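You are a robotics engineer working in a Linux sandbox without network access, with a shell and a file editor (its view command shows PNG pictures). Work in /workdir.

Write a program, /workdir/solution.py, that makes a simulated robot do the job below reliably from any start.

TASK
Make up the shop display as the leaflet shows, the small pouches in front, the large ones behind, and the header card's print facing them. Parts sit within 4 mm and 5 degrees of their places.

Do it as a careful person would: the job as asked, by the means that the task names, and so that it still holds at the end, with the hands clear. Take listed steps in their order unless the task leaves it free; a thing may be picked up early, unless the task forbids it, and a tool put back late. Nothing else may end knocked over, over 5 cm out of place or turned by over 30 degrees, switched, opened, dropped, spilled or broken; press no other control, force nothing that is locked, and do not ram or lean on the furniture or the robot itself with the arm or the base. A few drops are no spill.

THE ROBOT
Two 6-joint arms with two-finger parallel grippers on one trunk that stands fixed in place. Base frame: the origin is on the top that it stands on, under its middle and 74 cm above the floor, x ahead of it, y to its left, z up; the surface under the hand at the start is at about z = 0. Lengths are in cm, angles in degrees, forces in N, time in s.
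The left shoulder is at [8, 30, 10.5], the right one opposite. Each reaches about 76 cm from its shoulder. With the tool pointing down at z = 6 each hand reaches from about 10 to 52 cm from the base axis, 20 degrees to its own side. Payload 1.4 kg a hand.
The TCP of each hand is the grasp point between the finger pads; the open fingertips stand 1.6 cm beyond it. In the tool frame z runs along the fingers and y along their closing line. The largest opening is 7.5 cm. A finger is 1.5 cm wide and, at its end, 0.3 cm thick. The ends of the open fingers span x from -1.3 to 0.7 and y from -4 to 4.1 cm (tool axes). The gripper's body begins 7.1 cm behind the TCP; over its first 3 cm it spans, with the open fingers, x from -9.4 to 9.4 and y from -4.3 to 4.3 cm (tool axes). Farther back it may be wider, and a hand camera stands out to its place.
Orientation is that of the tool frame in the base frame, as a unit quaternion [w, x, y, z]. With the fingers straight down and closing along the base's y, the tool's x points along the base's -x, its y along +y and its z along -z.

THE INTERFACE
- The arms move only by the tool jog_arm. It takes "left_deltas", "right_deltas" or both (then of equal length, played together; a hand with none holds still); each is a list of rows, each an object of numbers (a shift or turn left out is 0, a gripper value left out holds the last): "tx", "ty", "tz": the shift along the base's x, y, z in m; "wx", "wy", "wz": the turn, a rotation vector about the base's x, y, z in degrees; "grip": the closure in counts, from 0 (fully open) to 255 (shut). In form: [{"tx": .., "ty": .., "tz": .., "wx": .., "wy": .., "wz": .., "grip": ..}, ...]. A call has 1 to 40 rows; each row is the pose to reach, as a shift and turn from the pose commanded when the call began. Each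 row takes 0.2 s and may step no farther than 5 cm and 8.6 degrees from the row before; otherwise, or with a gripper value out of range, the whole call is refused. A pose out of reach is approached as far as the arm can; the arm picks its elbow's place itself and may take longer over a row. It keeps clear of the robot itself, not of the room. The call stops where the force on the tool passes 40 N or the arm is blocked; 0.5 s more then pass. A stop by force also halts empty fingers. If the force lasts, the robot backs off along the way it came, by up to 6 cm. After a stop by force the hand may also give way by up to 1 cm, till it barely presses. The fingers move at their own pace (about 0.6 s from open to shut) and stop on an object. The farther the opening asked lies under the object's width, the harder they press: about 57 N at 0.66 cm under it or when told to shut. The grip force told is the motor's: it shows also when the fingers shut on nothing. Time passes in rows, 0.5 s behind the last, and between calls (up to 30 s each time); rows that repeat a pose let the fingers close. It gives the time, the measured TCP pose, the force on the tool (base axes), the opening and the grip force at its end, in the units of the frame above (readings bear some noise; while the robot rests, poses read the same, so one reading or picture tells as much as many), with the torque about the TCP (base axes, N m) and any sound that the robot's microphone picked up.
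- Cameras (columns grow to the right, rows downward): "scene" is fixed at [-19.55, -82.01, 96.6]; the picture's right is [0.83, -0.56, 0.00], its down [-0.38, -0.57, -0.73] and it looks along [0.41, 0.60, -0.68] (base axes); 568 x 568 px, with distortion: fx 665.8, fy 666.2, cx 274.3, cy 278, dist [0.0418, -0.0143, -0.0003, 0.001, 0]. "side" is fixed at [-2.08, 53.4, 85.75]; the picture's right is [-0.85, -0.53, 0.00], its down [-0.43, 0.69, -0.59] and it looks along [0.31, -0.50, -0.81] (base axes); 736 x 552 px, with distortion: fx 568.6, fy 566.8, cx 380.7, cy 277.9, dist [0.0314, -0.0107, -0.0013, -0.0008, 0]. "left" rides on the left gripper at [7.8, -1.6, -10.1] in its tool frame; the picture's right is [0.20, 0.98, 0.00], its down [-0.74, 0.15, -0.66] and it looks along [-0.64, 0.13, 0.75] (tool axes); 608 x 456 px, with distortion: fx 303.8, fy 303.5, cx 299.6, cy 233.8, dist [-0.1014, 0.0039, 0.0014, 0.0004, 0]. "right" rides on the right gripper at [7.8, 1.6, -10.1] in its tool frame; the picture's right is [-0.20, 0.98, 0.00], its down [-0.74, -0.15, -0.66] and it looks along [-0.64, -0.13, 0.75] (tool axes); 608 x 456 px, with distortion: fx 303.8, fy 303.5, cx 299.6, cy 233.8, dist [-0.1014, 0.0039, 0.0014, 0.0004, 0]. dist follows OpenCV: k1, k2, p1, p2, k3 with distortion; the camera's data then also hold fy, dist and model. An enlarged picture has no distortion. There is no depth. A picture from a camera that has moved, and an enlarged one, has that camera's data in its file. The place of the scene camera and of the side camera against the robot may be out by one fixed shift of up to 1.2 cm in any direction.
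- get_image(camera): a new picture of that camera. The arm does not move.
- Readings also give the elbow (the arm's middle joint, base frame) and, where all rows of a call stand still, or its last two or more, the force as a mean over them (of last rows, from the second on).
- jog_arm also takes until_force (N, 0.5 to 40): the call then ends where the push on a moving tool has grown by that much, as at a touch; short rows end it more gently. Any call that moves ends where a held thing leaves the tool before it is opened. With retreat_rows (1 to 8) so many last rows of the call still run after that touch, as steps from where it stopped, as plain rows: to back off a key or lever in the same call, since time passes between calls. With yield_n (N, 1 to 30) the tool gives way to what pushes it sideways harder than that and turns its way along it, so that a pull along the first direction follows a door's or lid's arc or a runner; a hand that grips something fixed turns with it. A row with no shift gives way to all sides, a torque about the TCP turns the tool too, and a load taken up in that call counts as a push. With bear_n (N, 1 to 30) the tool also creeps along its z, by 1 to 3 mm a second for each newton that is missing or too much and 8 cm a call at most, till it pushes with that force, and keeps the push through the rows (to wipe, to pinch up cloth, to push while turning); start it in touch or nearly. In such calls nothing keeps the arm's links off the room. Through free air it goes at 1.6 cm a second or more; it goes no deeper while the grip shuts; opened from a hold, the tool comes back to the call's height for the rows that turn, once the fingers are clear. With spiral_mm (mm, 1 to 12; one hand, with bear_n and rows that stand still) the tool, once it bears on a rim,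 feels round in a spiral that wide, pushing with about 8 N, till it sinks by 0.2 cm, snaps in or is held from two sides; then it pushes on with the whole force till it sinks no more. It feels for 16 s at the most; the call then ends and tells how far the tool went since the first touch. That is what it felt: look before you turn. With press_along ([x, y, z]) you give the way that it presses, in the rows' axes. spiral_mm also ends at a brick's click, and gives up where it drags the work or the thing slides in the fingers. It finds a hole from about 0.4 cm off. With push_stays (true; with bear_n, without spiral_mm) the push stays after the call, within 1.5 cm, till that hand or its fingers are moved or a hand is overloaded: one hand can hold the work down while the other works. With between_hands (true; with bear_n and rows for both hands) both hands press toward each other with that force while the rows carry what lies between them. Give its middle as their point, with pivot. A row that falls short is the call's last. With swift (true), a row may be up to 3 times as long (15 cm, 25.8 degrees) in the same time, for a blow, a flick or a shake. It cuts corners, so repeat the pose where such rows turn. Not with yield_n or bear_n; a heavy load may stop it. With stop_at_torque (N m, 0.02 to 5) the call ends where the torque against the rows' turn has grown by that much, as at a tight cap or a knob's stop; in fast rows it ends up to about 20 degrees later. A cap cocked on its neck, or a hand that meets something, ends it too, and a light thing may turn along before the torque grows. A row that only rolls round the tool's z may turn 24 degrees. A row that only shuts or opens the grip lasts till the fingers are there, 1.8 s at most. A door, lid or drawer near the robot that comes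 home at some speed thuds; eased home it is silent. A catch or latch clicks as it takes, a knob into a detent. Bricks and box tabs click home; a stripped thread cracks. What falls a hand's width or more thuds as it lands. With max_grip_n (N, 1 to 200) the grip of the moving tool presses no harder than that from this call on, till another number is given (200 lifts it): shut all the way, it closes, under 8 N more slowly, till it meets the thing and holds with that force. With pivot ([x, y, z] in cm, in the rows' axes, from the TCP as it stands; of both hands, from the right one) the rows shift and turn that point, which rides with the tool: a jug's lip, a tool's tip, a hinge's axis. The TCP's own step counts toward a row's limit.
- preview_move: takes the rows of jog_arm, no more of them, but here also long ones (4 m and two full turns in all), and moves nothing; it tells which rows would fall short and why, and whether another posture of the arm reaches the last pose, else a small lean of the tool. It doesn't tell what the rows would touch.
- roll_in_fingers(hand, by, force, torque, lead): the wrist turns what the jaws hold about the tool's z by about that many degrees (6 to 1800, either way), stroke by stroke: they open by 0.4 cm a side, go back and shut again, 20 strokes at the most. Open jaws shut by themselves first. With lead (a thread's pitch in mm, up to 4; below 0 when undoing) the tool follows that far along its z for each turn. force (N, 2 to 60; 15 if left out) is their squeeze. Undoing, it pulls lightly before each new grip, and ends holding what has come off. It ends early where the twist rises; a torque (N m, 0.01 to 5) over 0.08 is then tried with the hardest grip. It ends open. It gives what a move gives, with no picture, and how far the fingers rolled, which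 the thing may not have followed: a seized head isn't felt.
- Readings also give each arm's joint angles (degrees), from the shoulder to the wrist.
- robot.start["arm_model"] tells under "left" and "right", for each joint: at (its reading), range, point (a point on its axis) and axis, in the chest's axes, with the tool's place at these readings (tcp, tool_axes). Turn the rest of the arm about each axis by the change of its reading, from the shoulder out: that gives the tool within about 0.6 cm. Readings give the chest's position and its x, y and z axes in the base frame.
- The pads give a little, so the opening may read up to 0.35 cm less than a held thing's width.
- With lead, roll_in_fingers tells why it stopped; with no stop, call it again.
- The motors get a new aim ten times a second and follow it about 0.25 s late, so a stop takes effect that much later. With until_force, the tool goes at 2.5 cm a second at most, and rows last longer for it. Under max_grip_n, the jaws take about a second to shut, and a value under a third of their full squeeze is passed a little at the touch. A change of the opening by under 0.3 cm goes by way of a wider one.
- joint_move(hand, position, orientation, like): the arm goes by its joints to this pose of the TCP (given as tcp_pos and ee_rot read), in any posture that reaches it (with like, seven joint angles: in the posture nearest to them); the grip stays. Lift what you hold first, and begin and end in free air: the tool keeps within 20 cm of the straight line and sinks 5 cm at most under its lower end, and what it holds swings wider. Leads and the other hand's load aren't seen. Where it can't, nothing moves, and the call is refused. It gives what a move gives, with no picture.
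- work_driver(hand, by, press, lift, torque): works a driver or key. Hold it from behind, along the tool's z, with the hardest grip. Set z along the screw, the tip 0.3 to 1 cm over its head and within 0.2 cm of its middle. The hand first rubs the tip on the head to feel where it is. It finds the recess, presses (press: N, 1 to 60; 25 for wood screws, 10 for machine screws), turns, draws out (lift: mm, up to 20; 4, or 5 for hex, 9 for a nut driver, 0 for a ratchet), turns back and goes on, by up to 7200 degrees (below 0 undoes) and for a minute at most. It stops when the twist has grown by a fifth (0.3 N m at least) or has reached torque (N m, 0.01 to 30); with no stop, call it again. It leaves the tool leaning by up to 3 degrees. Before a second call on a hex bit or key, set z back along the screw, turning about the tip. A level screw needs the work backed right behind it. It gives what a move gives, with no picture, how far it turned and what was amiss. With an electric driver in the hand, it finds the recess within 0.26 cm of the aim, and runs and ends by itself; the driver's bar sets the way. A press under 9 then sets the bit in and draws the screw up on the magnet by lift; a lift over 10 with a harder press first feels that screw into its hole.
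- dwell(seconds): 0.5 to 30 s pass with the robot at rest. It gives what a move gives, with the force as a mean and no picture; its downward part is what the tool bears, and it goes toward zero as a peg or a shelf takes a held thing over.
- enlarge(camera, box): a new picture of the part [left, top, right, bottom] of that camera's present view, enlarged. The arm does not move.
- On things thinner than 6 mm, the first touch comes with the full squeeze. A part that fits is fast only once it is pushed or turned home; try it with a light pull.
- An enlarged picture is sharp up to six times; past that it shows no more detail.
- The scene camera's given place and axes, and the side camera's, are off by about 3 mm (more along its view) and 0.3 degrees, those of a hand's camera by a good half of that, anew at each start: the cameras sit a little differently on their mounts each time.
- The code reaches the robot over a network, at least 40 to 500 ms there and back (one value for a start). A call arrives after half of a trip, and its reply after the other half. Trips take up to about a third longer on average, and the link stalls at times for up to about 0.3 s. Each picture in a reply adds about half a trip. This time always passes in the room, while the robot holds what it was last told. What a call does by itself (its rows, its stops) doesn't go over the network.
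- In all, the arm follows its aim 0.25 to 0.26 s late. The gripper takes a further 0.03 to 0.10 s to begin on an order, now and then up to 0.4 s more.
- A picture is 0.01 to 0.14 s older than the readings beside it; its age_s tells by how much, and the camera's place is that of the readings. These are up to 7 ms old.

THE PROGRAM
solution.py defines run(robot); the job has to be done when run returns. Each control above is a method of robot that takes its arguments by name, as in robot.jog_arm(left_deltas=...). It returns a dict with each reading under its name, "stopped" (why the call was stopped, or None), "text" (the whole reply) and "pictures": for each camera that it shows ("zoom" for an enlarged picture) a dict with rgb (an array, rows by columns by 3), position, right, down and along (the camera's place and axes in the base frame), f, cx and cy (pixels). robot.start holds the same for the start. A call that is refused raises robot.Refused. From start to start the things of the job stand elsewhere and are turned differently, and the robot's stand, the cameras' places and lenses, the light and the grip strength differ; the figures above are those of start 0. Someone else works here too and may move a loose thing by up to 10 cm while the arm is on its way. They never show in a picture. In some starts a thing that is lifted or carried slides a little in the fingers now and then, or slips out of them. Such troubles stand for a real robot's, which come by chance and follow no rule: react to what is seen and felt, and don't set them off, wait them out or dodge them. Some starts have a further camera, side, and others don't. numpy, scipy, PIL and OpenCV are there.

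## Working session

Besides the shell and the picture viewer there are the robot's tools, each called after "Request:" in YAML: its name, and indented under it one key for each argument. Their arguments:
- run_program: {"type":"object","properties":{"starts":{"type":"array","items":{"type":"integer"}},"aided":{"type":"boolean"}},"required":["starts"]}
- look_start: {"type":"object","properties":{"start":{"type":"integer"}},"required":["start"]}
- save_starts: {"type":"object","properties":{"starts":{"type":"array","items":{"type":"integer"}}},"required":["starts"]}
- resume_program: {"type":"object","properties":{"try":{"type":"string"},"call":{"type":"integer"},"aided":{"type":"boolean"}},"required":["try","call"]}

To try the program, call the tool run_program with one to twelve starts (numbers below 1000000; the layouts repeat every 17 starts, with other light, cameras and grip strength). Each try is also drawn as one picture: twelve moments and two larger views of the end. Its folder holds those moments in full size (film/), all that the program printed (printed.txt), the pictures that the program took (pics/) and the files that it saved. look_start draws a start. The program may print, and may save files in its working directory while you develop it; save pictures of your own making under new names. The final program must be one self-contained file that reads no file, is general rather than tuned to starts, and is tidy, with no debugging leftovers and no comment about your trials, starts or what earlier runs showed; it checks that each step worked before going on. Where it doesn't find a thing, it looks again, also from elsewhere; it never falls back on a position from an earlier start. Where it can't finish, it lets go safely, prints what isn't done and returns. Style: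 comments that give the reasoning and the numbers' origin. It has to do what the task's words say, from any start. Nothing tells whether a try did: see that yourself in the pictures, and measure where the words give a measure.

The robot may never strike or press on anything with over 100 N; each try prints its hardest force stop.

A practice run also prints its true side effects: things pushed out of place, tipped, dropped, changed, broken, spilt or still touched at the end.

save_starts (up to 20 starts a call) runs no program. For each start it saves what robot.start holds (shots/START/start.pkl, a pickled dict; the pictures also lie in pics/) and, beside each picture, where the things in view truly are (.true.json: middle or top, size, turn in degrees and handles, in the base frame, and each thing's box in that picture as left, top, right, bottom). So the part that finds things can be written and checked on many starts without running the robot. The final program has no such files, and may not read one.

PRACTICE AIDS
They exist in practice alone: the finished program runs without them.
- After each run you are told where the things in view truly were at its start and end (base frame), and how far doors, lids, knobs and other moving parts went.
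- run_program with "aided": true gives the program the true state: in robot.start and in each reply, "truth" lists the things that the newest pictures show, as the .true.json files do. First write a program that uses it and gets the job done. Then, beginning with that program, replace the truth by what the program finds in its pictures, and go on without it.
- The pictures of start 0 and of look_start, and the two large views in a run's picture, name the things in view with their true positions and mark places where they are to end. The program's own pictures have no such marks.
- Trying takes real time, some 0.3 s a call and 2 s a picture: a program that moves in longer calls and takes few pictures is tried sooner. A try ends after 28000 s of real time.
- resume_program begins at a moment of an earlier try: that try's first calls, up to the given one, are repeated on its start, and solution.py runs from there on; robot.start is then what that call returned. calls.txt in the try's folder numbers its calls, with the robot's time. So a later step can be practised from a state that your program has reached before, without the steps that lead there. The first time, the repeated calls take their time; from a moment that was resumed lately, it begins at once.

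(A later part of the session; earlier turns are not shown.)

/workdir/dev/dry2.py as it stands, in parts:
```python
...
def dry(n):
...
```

Request:
run_program:
  starts: [470,167,168,169,170,171,172,173,174,175,176,177]
  aided: true

```text
start 470: the program ran to its end; ended at 1246 s after 773 calls; force stops 0; side effects: none; picture: runs/031_start470/film.png
truly, at the start (base frame, cm): display tray middle [30.9, 1.3, 2.2], turned -86.0 degrees; short divider middle [19.6, 31.4, 2.7], turned -74.0 degrees; short divider middle [23.0, 32.4, 2.7], turned -74.0 degrees; short divider middle [26.5, 33.4, 2.7], turned -74.0 degrees; long divider middle [30.0, 34.4, 2.7], turned -74.0 degrees; long divider middle [33.4, 35.4, 2.7], turned -74.0 degrees; header card middle [37.2, 36.4, 9.1], turned -74.0 degrees; small blue pouch middle [15.6, -23.5, 3.6], turned -47.0 degrees; small orange pouch middle [32.2, -27.9, 3.6], turned -83.0 degrees; small red pouch middle [24.9, -18.0, 3.6], turned -111.0 degrees; small green pouch middle [24.3, -28.7, 3.6], turned -68.0 degrees; medium blue pouch middle [32.4, -36.0, 4.5], turned -75.0 degrees; medium orange pouch middle [31.9, -19.5, 4.5], turned -85.0 degrees; medium red pouch middle [38.9, -38.5, 4.5], turned -92.0 degrees; medium green pouch middle [40.3, -17.3, 4.5], turned -116.0 degrees; large blue pouch middle [39.4, -26.1, 5.4], turned -92.0 degrees
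truly, at the end (base frame, cm): display tray middle [30.9, 1.3, 2.2], turned -86.0 degrees; short divider middle [30.1, 7.7, 2.5], turned 4.0 degrees; short divider middle [30.5, 1.3, 2.5], turned 4.0 degrees; short divider middle [31.0, -5.2, 2.5], turned 4.0 degrees; long divider middle [27.4, 1.0, 2.5], turned -86.0 degrees; long divider middle [33.7, 1.5, 2.5], turned -86.0 degrees; header card middle [40.6, 2.0, 8.9], turned -86.0 degrees; small blue pouch middle [23.6, 10.4, 4.2], turned -87.0 degrees; small orange pouch middle [24.0, 4.0, 4.2], turned -19.0 degrees; small red pouch middle [24.6, -2.4, 4.2], turned -47.0 degrees; small green pouch middle [24.9, -8.6, 4.2], turned 71.0 degrees; medium blue pouch middle [29.9, 10.8, 5.1], turned -10.0 degrees; medium orange pouch middle [30.4, 4.5, 5.1], turned -21.0 degrees; medium red pouch middle [30.9, -2.0, 5.1], turned -29.0 degrees; medium green pouch middle [31.2, -8.2, 5.1], turned 9.0 degrees; large blue pouch middle [36.3, 11.3, 6.0], turned -43.0 degrees
The display is made up.
calls 773 pics 225 t=1245 real=2209

start 167: the program ran to its end; ended at 1466 s after 875 calls; force stops 0; side effects: none; picture: runs/031_start167/film.png
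truly, at the start (base frame, cm): display tray middle [27.7, 20.8, 2.2], turned 9.0 degrees; short divider middle [14.0, 54.7, 2.7], turned -111.0 degrees; short divider middle [17.3, 53.4, 2.7], turned -111.0 degrees; short divider middle [20.7, 52.1, 2.7], turned -111.0 degrees; long divider middle [24.0, 50.8, 2.7], turned -111.0 degrees; long divider middle [27.4, 49.5, 2.7], turned -111.0 degrees; header card middle [31.1, 48.1, 9.1], turned -111.0 degrees; small blue pouch middle [14.8, -12.6, 3.6], turned -63.0 degrees; small orange pouch middle [32.0, -8.3, 3.6], turned -75.0 degrees; small red pouch middle [17.0, 2.3, 3.6], turned -107.0 degrees; small green pouch middle [20.2, -4.9, 3.6], turned -83.0 degrees; medium blue pouch middle [32.2, -16.5, 4.5], turned -87.0 degrees; medium orange pouch middle [31.6, 1.9, 4.5], turned -76.0 degrees; medium red pouch middle [40.5, -14.3, 4.5], turned -114.0 degrees; medium green pouch middle [39.1, 3.0, 4.5], turned 64.0 degrees; large blue pouch middle [40.1, -4.2, 5.4], turned 88.0 degrees
truly, at the end (base frame, cm): display tray middle [27.7, 20.8, 2.2], turned 9.0 degrees; short divider middle [21.3, 19.5, 2.5], turned 98.0 degrees; short divider middle [27.6, 20.5, 2.5], turned 99.0 degrees; short divider middle [34.0, 21.4, 2.5], turned 98.0 degrees; long divider middle [28.1, 17.3, 2.5], turned -171.0 degrees; long divider middle [27.2, 23.6, 2.5], turned -171.0 degrees; header card middle [26.3, 30.4, 8.9], turned 9.0 degrees; small blue pouch middle [19.0, 12.6, 4.2], turned -10.0 degrees; small orange pouch middle [25.4, 13.6, 4.2], turned -141.0 degrees; small red pouch middle [31.7, 14.6, 4.2], turned 83.0 degrees; small green pouch middle [38.2, 15.6, 4.2], turned -14.0 degrees; medium blue pouch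 middle [18.2, 19.2, 5.1], turned -4.0 degrees; medium orange pouch middle [24.5, 20.0, 5.1], turned -7.0 degrees; medium red pouch middle [30.7, 20.9, 5.1], turned -16.0 degrees; medium green pouch middle [37.2, 21.8, 5.1], turned 44.0 degrees; large blue pouch middle [17.3, 25.1, 6.0], turned 66.0 degrees
something has been moved; trying again
something has been moved; trying again
something has been moved; trying again
The display is made up.
calls 875 pics 267 t=1465 real=2649

start 168: the program ran to its end; ended at 1423 s after 871 calls; force stops 0; side effects: none; picture: runs/031_start168/film.png
truly, at the start (base frame, cm): display tray middle [33.2, 22.5, 2.2], turned -85.0 degrees; short divider middle [20.4, 48.8, 2.7], turned -71.0 degrees; short divider middle [23.8, 50.0, 2.7], turned -71.0 degrees; short divider middle [27.2, 51.2, 2.7], turned -71.0 degrees; long divider middle [30.6, 52.4, 2.7], turned -71.0 degrees; long divider middle [34.0, 53.6, 2.7], turned -71.0 degrees; header card middle [37.8, 54.9, 9.1], turned -71.0 degrees; small blue pouch middle [13.5, -13.8, 3.6], turned -40.0 degrees; small orange pouch middle [31.2, -4.8, 3.6], turned -85.0 degrees; small red pouch middle [17.2, 3.9, 3.6], turned -96.0 degrees; small green pouch middle [22.0, -6.4, 3.6], turned -100.0 degrees; medium blue pouch middle [31.2, -18.0, 4.5], turned -80.0 degrees; medium orange pouch middle [32.0, 2.1, 4.5], turned -77.0 degrees; medium red pouch middle [39.1, -15.6, 4.5], turned -94.0 degrees; medium green pouch middle [38.3, 2.7, 4.5], turned -90.0 degrees; large blue pouch middle [39.0, -5.9, 5.4], turned -83.0 degrees
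truly, at the end (base frame, cm): display tray middle [33.2, 22.5, 2.2], turned -85.0 degrees; short divider middle [32.2, 28.9, 2.5], turned -175.0 degrees; short divider middle [32.8, 22.6, 2.5], turned -175.0 degrees; short divider middle [33.4, 16.2, 2.5], turned -175.0 degrees; long divider middle [29.6, 22.3, 2.5], turned 95.0 degrees; long divider middle [36.0, 22.9, 2.5], turned -85.0 degrees; header card middle [42.8, 23.5, 8.9], turned -85.0 degrees; small blue pouch middle [25.7, 31.6, 4.2], turned -156.0 degrees; small orange pouch middle [26.3, 25.2, 4.2], turned 24.0 degrees; small red pouch middle [26.8, 18.8, 4.2], turned -166.0 degrees; small green pouch middle [27.3, 12.4, 4.2], turned 99.0 degrees; medium blue pouch middle [32.0, 32.0, 5.1], turned -76.0 degrees; medium orange pouch middle [32.6, 25.8, 5.1], turned -132.0 degrees; medium red pouch middle [33.1, 19.3, 5.1], turned -88.0 degrees; medium green pouch middle [33.6, 13.0, 5.1], turned 80.0 degrees; large blue pouch middle [38.4, 32.5, 6.0], turned -123.0 degrees
The display is made up.
calls 871 pics 298 t=1421 real=2522

start 169: the program ran to its end; ended at 1275 s after 843 calls; force stops 0; side effects: none; picture: runs/031_start169/film.png
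truly, at the start (base frame, cm): display tray middle [31.8, 12.4, 2.2], turned -166.0 degrees; short divider middle [27.3, 44.0, 2.7], turned -83.0 degrees; short divider middle [30.9, 44.4, 2.7], turned -83.0 degrees; short divider middle [34.4, 44.8, 2.7], turned -83.0 degrees; long divider middle [38.0, 45.2, 2.7], turned -83.0 degrees; long divider middle [41.6, 45.6, 2.7], turned -83.0 degrees; header card middle [45.5, 46.0, 9.1], turned -83.0 degrees; small blue pouch middle [17.0, -22.6, 3.6], turned -104.0 degrees; small orange pouch middle [33.1, -13.5, 3.6], turned -90.0 degrees; small red pouch middle [22.6, -6.9, 3.6], turned -133.0 degrees; small green pouch middle [12.4, -10.0, 3.6], turned -56.0 degrees; medium blue pouch middle [31.9, -26.7, 4.5], turned 148.0 degrees; medium orange pouch middle [32.3, -7.1, 4.5], turned -79.0 degrees; medium red pouch middle [48.9, -23.6, 4.5], turned -75.0 degrees; medium green pouch middle [41.3, -6.6, 4.5], turned -89.0 degrees; large blue pouch middle [39.3, -16.4, 5.4], turned -90.0 degrees
truly, at the end (base frame, cm): display tray middle [31.8, 12.4, 2.2], turned -166.0 degrees; short divider middle [37.9, 14.3, 2.5], turned 103.0 degrees; short divider middle [31.7, 12.7, 2.5], turned 104.0 degrees; short divider middle [25.5, 11.3, 2.5], turned -76.0 degrees; long divider middle [31.0, 15.9, 2.5], turned -167.0 degrees; long divider middle [32.5, 9.6, 2.5], turned -167.0 degrees; header card middle [34.3, 3.1, 8.9], turned -166.0 degrees; small blue pouch middle [39.6, 21.1, 4.2], turned 47.0 degrees; small orange pouch middle [33.3, 19.6, 4.2], turned 165.0 degrees; small red pouch middle [27.1, 18.2, 4.2], turned -74.0 degrees; small green pouch middle [20.9, 16.6, 4.2], turned -72.0 degrees; medium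 blue pouch middle [41.1, 15.1, 5.1], turned -153.0 degrees; medium orange pouch middle [34.8, 13.5, 5.1], turned 85.0 degrees; medium red pouch middle [28.7, 12.1, 5.1], turned -16.0 degrees; medium green pouch middle [22.5, 10.6, 5.1], turned -30.0 degrees; large blue pouch middle [42.5, 8.9, 6.0], turned -31.0 degrees
The display is made up.
calls 843 pics 251 t=1274 real=2295

start 170: the program ran to its end; ended at 1211 s after 824 calls; force stops 0; side effects: none; picture: runs/031_start170/film.png
truly, at the start (base frame, cm): display tray middle [33.4, 1.2, 2.2], turned -5.0 degrees; short divider middle [18.9, 31.1, 2.7], turned -90.0 degrees; short divider middle [22.5, 31.1, 2.7], turned -90.0 degrees; short divider middle [26.1, 31.1, 2.7], turned -90.0 degrees; long divider middle [29.7, 31.1, 2.7], turned -90.0 degrees; long divider middle [33.3, 31.2, 2.7], turned -90.0 degrees; header card middle [37.3, 31.2, 9.1], turned -90.0 degrees; small blue pouch middle [20.6, -36.2, 3.6], turned -84.0 degrees; small orange pouch middle [31.2, -25.9, 3.6], turned -100.0 degrees; small red pouch middle [14.1, -15.2, 3.6], turned -110.0 degrees; small green pouch middle [21.1, -17.5, 3.6], turned -93.0 degrees; medium blue pouch middle [31.4, -36.8, 4.5], turned -81.0 degrees; medium orange pouch middle [32.8, -18.9, 4.5], turned -77.0 degrees; medium red pouch middle [43.9, -36.1, 4.5], turned -74.0 degrees; medium green pouch middle [40.7, -18.0, 4.5], turned -87.0 degrees; large blue pouch middle [38.6, -25.5, 5.5], turned -89.0 degrees
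truly, at the end (base frame, cm): display tray middle [33.3, 1.2, 2.2], turned -5.0 degrees; short divider middle [26.9, 1.5, 2.5], turned 85.0 degrees; short divider middle [33.3, 1.0, 2.5], turned 85.0 degrees; short divider middle [39.6, 0.4, 2.5], turned -95.0 degrees; long divider middle [33.0, -2.2, 2.5], turned 175.0 degrees; long divider middle [33.5, 4.1, 2.5], turned -5.0 degrees; header card middle [34.1, 10.9, 8.9], turned -5.0 degrees; small blue pouch middle [23.2, -4.5, 4.2], turned -88.0 degrees; small orange pouch middle [29.6, -5.1, 4.2], turned -44.0 degrees; small red pouch middle [36.0, -5.8, 4.2], turned -175.0 degrees; small green pouch middle [42.4, -6.4, 4.2], turned -144.0 degrees; medium blue pouch middle [23.9, 1.8, 5.1], turned -130.0 degrees; medium orange pouch middle [30.1, 1.3, 5.1], turned -52.0 degrees; medium red pouch middle [36.5, 0.6, 5.1], turned -19.0 degrees; medium green pouch middle [42.9, 0.1, 5.1], turned -78.0 degrees; large blue pouch middle [24.3, 8.2, 6.0], turned -17.0 degrees
The display is made up.
calls 824 pics 291 t=1210 real=2367

start 171: the program ran to its end; ended at 1509 s after 849 calls; force stops 0; side effects: none; picture: runs/031_start171/film.png
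truly, at the start (base frame, cm): display tray middle [30.4, 11.6, 2.2], turned 92.0 degrees; short divider middle [19.3, 39.7, 2.7], turned -88.0 degrees; short divider middle [22.9, 39.8, 2.7], turned -88.0 degrees; short divider middle [26.5, 40.0, 2.7], turned -88.0 degrees; long divider middle [30.1, 40.1, 2.7], turned -88.0 degrees; long divider middle [33.7, 40.2, 2.7], turned -88.0 degrees; header card middle [37.8, 40.3, 9.0], turned -88.0 degrees; small blue pouch middle [22.2, -24.4, 3.6], turned -96.0 degrees; small orange pouch middle [32.7, -16.4, 3.6], turned -79.0 degrees; small red pouch middle [21.3, -8.2, 3.6], turned -129.0 degrees; small green pouch middle [25.2, -16.8, 3.6], turned -53.0 degrees; medium blue pouch middle [32.0, -27.1, 4.5], turned -91.0 degrees; medium orange pouch middle [32.5, -7.1, 4.5], turned -61.0 degrees; medium red pouch middle [38.7, -23.6, 4.5], turned -69.0 degrees; medium green pouch middle [40.6, -6.6, 4.5], turned -69.0 degrees; large blue pouch middle [40.3, -15.6, 5.4], turned -84.0 degrees
truly, at the end (base frame, cm): display tray middle [30.4, 11.6, 2.2], turned 92.0 degrees; short divider middle [30.9, 5.3, 2.5], turned -177.0 degrees; short divider middle [30.7, 11.7, 2.5], turned -177.0 degrees; short divider middle [30.5, 18.1, 2.5], turned 2.0 degrees; long divider middle [33.9, 11.8, 2.5], turned 92.0 degrees; long divider middle [27.5, 11.6, 2.5], turned 92.0 degrees; header card middle [20.7, 11.1, 8.9], turned 92.0 degrees; small blue pouch middle [37.5, 2.4, 4.2], turned -49.0 degrees; small orange pouch middle [37.2, 8.7, 4.2], turned -107.0 degrees; small red pouch middle [36.8, 15.1, 4.2], turned -111.0 degrees; small green pouch middle [36.7, 21.4, 4.2], turned 73.0 degrees; medium blue pouch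 middle [31.0, 2.2, 5.1], turned -179.0 degrees; medium orange pouch middle [30.9, 8.4, 5.1], turned -58.0 degrees; medium red pouch middle [30.8, 14.9, 5.1], turned -22.0 degrees; medium green pouch middle [30.2, 21.4, 5.1], turned 24.0 degrees; large blue pouch middle [24.8, 1.9, 6.0], turned -52.0 degrees
the small green pouch isn't where it was; trying again
The display is made up.
calls 849 pics 245 t=1508 real=2526

start 172: the program did not end by itself; ended at 353 s after 161 calls; force stops 0; side effects: none; picture: runs/031_start172/film.png
truly, at the start (base frame, cm): display tray middle [31.9, 12.6, 2.2], turned -96.0 degrees; short divider middle [27.2, 42.2, 2.7], turned -73.0 degrees; short divider middle [30.6, 43.2, 2.7], turned -73.0 degrees; short divider middle [34.1, 44.3, 2.7], turned -73.0 degrees; long divider middle [37.5, 45.4, 2.7], turned -73.0 degrees; long divider middle [40.9, 46.5, 2.7], turned -73.0 degrees; header card middle [44.7, 47.7, 9.1], turned -73.0 degrees; small blue pouch middle [13.3, -18.9, 3.6], turned -78.0 degrees; small orange pouch middle [31.8, -20.7, 3.6], turned -51.0 degrees; small red pouch middle [15.9, 0.8, 3.6], turned -103.0 degrees; small green pouch middle [24.5, -14.9, 3.6], turned -79.0 degrees; medium blue pouch middle [32.3, -28.7, 4.5], turned -91.0 degrees; medium orange pouch middle [31.8, -7.3, 4.5], turned -59.0 degrees; medium red pouch middle [39.5, -27.0, 4.5], turned -74.0 degrees; medium green pouch middle [39.1, -5.7, 4.5], turned -90.0 degrees; large blue pouch middle [41.0, -17.2, 5.4], turned -90.0 degrees
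truly, at the end (base frame, cm): display tray middle [31.9, 12.6, 2.2], turned -96.0 degrees; short divider middle [27.2, 42.2, 2.7], turned -73.0 degrees; short divider middle [30.6, 43.2, 2.7], turned -73.0 degrees; short divider middle [34.0, 44.3, 2.7], turned -73.0 degrees; long divider middle [28.4, 13.0, 2.5], turned -96.0 degrees; long divider middle [34.7, 12.4, 2.5], turned 84.0 degrees; header card middle [44.8, 47.7, 9.0], turned -73.0 degrees; small blue pouch middle [13.3, -18.9, 3.6], turned -78.0 degrees; small orange pouch middle [31.8, -20.7, 3.6], turned -51.0 degrees; small red pouch middle [15.9, 0.8, 3.6], turned -103.0 degrees; small green pouch middle [24.5, -14.9, 3.6], turned -79.0 degrees; medium blue pouch middle [32.3, -28.7, 4.5], turned -91.0 degrees; medium orange pouch middle [31.8, -7.3, 4.5], turned -59.0 degrees; medium red pouch middle [39.5, -27.0, 4.5], turned -74.0 degrees; medium green pouch middle [39.1, -5.7, 4.5], turned -90.0 degrees; large blue pouch middle [41.0, -17.2, 5.4], turned -90.0 degrees

start 173: the program ran to its end; ended at 1466 s after 882 calls; force stops 0; side effects: none; picture: runs/031_start173/film.png
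truly, at the start (base frame, cm): display tray middle [31.7, 10.0, 2.2], turned -175.0 degrees; short divider middle [19.2, 43.5, 2.7], turned -93.0 degrees; short divider middle [22.8, 43.3, 2.7], turned -93.0 degrees; short divider middle [26.4, 43.1, 2.7], turned -93.0 degrees; long divider middle [30.0, 42.9, 2.7], turned -93.0 degrees; long divider middle [33.6, 42.7, 2.7], turned -93.0 degrees; header card middle [37.6, 42.5, 9.1], turned -93.0 degrees; small blue pouch middle [21.6, -24.3, 3.6], turned -80.0 degrees; small orange pouch middle [31.9, -15.0, 3.6], turned -95.0 degrees; small red pouch middle [15.6, -6.3, 3.6], turned -134.0 degrees; small green pouch middle [24.0, -8.0, 3.6], turned -100.0 degrees; medium blue pouch middle [31.9, -23.8, 4.5], turned -74.0 degrees; medium orange pouch middle [32.6, -6.6, 4.5], turned -68.0 degrees; medium red pouch middle [47.9, -28.0, 4.5], turned -29.0 degrees; medium green pouch middle [39.2, -8.3, 4.5], turned -88.0 degrees; large blue pouch middle [39.2, -15.5, 5.4], turned 128.0 degrees
truly, at the end (base frame, cm): display tray middle [31.7, 10.0, 2.2], turned -175.0 degrees; short divider middle [38.1, 11.0, 2.5], turned 95.0 degrees; short divider middle [31.8, 10.4, 2.5], turned 95.0 degrees; short divider middle [25.4, 9.9, 2.5], turned 95.0 degrees; long divider middle [31.5, 13.6, 2.5], turned -175.0 degrees; long divider middle [32.0, 7.2, 2.5], turned -175.0 degrees; header card middle [32.6, 0.4, 8.9], turned -175.0 degrees; small blue pouch middle [40.8, 17.7, 4.2], turned -45.0 degrees; small orange pouch middle [34.4, 17.0, 4.2], turned -180.0 degrees; small red pouch middle [27.9, 16.5, 4.2], turned -69.0 degrees; small green pouch middle [21.6, 15.8, 4.2], turned -50.0 degrees; medium blue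 pouch middle [41.4, 11.3, 5.1], turned -24.0 degrees; medium orange pouch middle [34.9, 10.6, 5.1], turned -32.0 degrees; medium red pouch middle [28.5, 10.2, 5.1], turned 22.0 degrees; medium green pouch middle [22.2, 9.6, 5.1], turned -173.0 degrees; large blue pouch middle [42.0, 5.0, 6.0], turned 178.0 degrees
the header card doesn't go in; trying again
The display is made up.
calls 882 pics 249 t=1465 real=2447

start 174: the program ran to its end; ended at 1603 s after 874 calls; force stops 0; side effects: none; picture: runs/031_start174/film.png
truly, at the start (base frame, cm): display tray middle [28.6, 23.7, 2.2], turned 179.0 degrees; short divider middle [15.6, 58.4, 2.7], turned -115.0 degrees; short divider middle [18.8, 56.9, 2.7], turned -115.0 degrees; short divider middle [22.1, 55.4, 2.7], turned -115.0 degrees; long divider middle [25.4, 53.9, 2.7], turned -115.0 degrees; long divider middle [28.6, 52.4, 2.7], turned -115.0 degrees; header card middle [32.2, 50.8, 9.1], turned -115.0 degrees; small blue pouch middle [14.3, -14.0, 3.6], turned -56.0 degrees; small orange pouch middle [31.4, -7.7, 3.6], turned -80.0 degrees; small red pouch middle [16.4, 8.5, 3.6], turned -123.0 degrees; small green pouch middle [17.4, -3.6, 3.6], turned -106.0 degrees; medium blue pouch middle [31.4, -15.1, 4.5], turned -99.0 degrees; medium orange pouch middle [31.6, 0.9, 4.5], turned 81.0 degrees; medium red pouch middle [48.0, -15.1, 4.5], turned -62.0 degrees; medium green pouch middle [31.7, 7.6, 4.5], turned -85.0 degrees; large blue pouch middle [40.7, -6.1, 5.4], turned -85.0 degrees
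truly, at the end (base frame, cm): display tray middle [28.6, 23.8, 2.2], turned 179.0 degrees; short divider middle [35.0, 24.0, 2.5], turned -93.0 degrees; short divider middle [28.6, 24.2, 2.5], turned -93.0 degrees; short divider middle [22.2, 24.3, 2.5], turned -93.0 degrees; long divider middle [28.8, 27.3, 2.5], turned 179.0 degrees; long divider middle [28.5, 20.9, 2.5], turned 179.0 degrees; header card middle [28.5, 14.2, 8.9], turned 179.0 degrees; small blue pouch middle [38.4, 30.3, 4.2], turned -26.0 degrees; small orange pouch middle [32.1, 30.5, 4.2], turned -66.0 degrees; small red pouch middle [25.7, 30.7, 4.2], turned -49.0 degrees; small green pouch middle [19.2, 30.7, 4.2], turned 73.0 degrees; medium blue pouch middle [38.3, 23.7, 5.1], turned -98.0 degrees; medium orange pouch middle [31.8, 24.0, 5.1], turned 80.0 degrees; medium red pouch middle [25.5, 24.3, 5.1], turned -2.0 degrees; medium green pouch middle [19.2, 24.4, 5.1], turned -56.0 degrees; large blue pouch middle [38.1, 17.6, 6.0], turned 63.0 degrees
the short divider 2 isn't where it was set down; trying again
The display is made up.
calls 874 pics 303 t=1600 real=2661

start 175: the program ran to its end; ended at 1327 s after 849 calls; force stops 0; side effects: none; picture: runs/031_start175/film.png
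truly, at the start (base frame, cm): display tray middle [33.9, 7.4, 2.2], turned -87.0 degrees; short divider middle [18.0, 37.1, 2.7], turned -74.0 degrees; short divider middle [21.4, 38.1, 2.7], turned -74.0 degrees; short divider middle [24.9, 39.2, 2.7], turned -74.0 degrees; long divider middle [28.4, 40.2, 2.7], turned -74.0 degrees; long divider middle [31.8, 41.2, 2.7], turned -74.0 degrees; header card middle [34.7, 42.1, 9.0], turned -74.0 degrees; small blue pouch middle [24.4, -30.3, 3.6], turned -97.0 degrees; small orange pouch middle [32.1, -22.4, 3.6], turned -81.0 degrees; small red pouch middle [11.1, -3.0, 3.6], turned -140.0 degrees; small green pouch middle [23.7, -11.0, 3.6], turned -90.0 degrees; medium blue pouch middle [32.6, -31.9, 4.5], turned -72.0 degrees; medium orange pouch middle [31.7, -13.7, 4.5], turned -77.0 degrees; medium red pouch middle [43.6, -30.9, 4.5], turned -111.0 degrees; medium green pouch middle [41.2, -11.6, 4.5], turned -61.0 degrees; large blue pouch middle [38.7, -22.2, 5.4], turned -87.0 degrees
truly, at the end (base frame, cm): display tray middle [33.9, 7.4, 2.2], turned -87.0 degrees; short divider middle [33.2, 13.8, 2.5], turned -177.0 degrees; short divider middle [33.6, 7.3, 2.5], turned 3.0 degrees; short divider middle [33.9, 1.0, 2.5], turned 3.0 degrees; long divider middle [30.3, 7.2, 2.5], turned 93.0 degrees; long divider middle [36.7, 7.5, 2.5], turned 93.0 degrees; header card middle [43.5, 7.8, 8.9], turned -87.0 degrees; small blue pouch middle [26.7, 16.7, 4.2], turned -109.0 degrees; small orange pouch middle [27.1, 10.3, 4.2], turned -32.0 degrees; small red pouch middle [27.5, 3.8, 4.2], turned -137.0 degrees; small green pouch middle [27.7, -2.5, 4.2], turned -162.0 degrees; medium blue pouch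 middle [33.0, 16.8, 5.1], turned -9.0 degrees; medium orange pouch middle [33.4, 10.6, 5.1], turned -14.0 degrees; medium red pouch middle [33.8, 4.3, 5.1], turned -48.0 degrees; medium green pouch middle [34.2, -2.1, 5.1], turned -88.0 degrees; large blue pouch middle [39.4, 17.3, 6.0], turned -9.0 degrees
The display is made up.
calls 849 pics 241 t=1327 real=2317

start 176: the program ran to its end; ended at 1399 s after 817 calls; force stops 0; side effects: none; picture: runs/031_start176/film.png
truly, at the start (base frame, cm): display tray middle [30.3, 2.8, 2.2], turned -94.0 degrees; short divider middle [19.1, 29.7, 2.7], turned -81.0 degrees; short divider middle [22.6, 30.2, 2.7], turned -81.0 degrees; short divider middle [26.2, 30.8, 2.7], turned -81.0 degrees; long divider middle [29.7, 31.3, 2.7], turned -81.0 degrees; long divider middle [33.3, 31.8, 2.7], turned -81.0 degrees; header card middle [37.2, 32.4, 9.1], turned -81.0 degrees; small blue pouch middle [18.8, -36.1, 3.6], turned -69.0 degrees; small orange pouch middle [33.0, -27.6, 3.6], turned -70.0 degrees; small red pouch middle [14.1, -10.5, 3.6], turned -137.0 degrees; small green pouch middle [18.7, -29.1, 3.6], turned -89.0 degrees; medium blue pouch middle [32.0, -34.4, 4.5], turned -83.0 degrees; medium orange pouch middle [31.9, -18.9, 4.5], turned -74.0 degrees; medium red pouch middle [41.2, -32.1, 4.5], turned -86.0 degrees; medium green pouch middle [39.7, -16.2, 4.5], turned -32.0 degrees; large blue pouch middle [40.2, -24.8, 5.4], turned -84.0 degrees
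truly, at the end (base frame, cm): display tray middle [30.3, 2.8, 2.2], turned -94.0 degrees; short divider middle [30.4, 9.2, 2.5], turned -4.0 degrees; short divider middle [30.0, 2.8, 2.5], turned -4.0 degrees; short divider middle [29.5, -3.5, 2.5], turned -4.0 degrees; long divider middle [26.8, 3.0, 2.5], turned -94.0 degrees; long divider middle [33.2, 2.6, 2.5], turned 86.0 degrees; header card middle [39.9, 1.9, 8.9], turned -94.0 degrees; small blue pouch middle [24.4, 12.7, 4.2], turned 2.0 degrees; small orange pouch middle [24.0, 6.6, 4.2], turned -60.0 degrees; small red pouch middle [23.5, 0.1, 4.2], turned 143.0 degrees; small green pouch middle [22.9, -6.3, 4.2], turned -106.0 degrees; medium blue pouch middle [30.7, 12.4, 5.1], turned -27.0 degrees; medium orange pouch middle [30.2, 6.0, 5.1], turned -18.0 degrees; medium red pouch middle [29.8, -0.4, 5.1], turned -31.0 degrees; medium green pouch middle [29.2, -6.7, 5.1], turned -67.0 degrees; large blue pouch middle [37.2, 12.1, 6.0], turned -28.0 degrees
The display is made up.
calls 817 pics 286 t=1396 real=2473

start 177: the program did not end by itself; ended at 412 s after 262 calls; force stops 0; side effects: none; picture: runs/031_start177/film.png
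truly, at the start (base frame, cm): display tray middle [36.0, 20.6, 2.2], turned -47.0 degrees; short divider middle [55.2, 50.2, 2.7], turned -142.0 degrees; short divider middle [57.4, 47.4, 2.7], turned -142.0 degrees; short divider middle [59.6, 44.5, 2.7], turned -142.0 degrees; long divider middle [61.8, 41.7, 2.7], turned -142.0 degrees; long divider middle [64.0, 38.8, 2.7], turned -142.0 degrees; header card middle [66.4, 35.7, 9.1], turned -142.0 degrees; small blue pouch middle [3.9, 11.9, 3.6], turned -103.0 degrees; small orange pouch middle [17.9, 0.3, 3.6], turned -130.0 degrees; small red pouch middle [21.1, 13.2, 3.6], turned -148.0 degrees; small green pouch middle [13.7, 7.8, 3.6], turned -94.0 degrees; medium blue pouch middle [11.8, -5.8, 4.5], turned -103.0 degrees; medium orange pouch middle [26.4, 8.4, 4.5], turned -126.0 degrees; medium red pouch middle [15.3, -12.3, 4.5], turned -142.0 degrees; medium green pouch middle [30.2, 0.4, 4.5], turned -115.0 degrees; large blue pouch middle [24.0, -3.1, 5.4], turned -136.0 degrees
truly, at the end (base frame, cm): display tray middle [36.0, 20.7, 2.2], turned -47.0 degrees; short divider middle [31.4, 25.2, 2.5], turned -137.0 degrees; short divider middle [35.7, 20.5, 2.5], turned -137.0 degrees; short divider middle [59.6, 44.5, 2.7], turned -142.0 degrees; long divider middle [33.3, 18.3, 2.5], turned 133.0 degrees; long divider middle [38.0, 22.7, 2.5], turned 133.0 degrees; header card middle [66.5, 35.5, 9.0], turned -142.0 degrees; small blue pouch middle [3.9, 11.9, 3.6], turned -103.0 degrees; small orange pouch middle [17.9, 0.3, 3.6], turned -130.0 degrees; small red pouch middle [21.1, 13.2, 3.6], turned -148.0 degrees; small green pouch middle [13.7, 7.8, 3.6], turned -94.0 degrees; medium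 blue pouch middle [11.8, -5.8, 4.5], turned -103.0 degrees; medium orange pouch middle [26.4, 8.4, 4.5], turned -126.0 degrees; medium red pouch middle [15.3, -12.3, 4.5], turned -142.0 degrees; medium green pouch middle [30.2, 0.4, 4.5], turned -115.0 degrees; large blue pouch middle [24.0, -3.1, 5.4], turned -136.0 degrees
```

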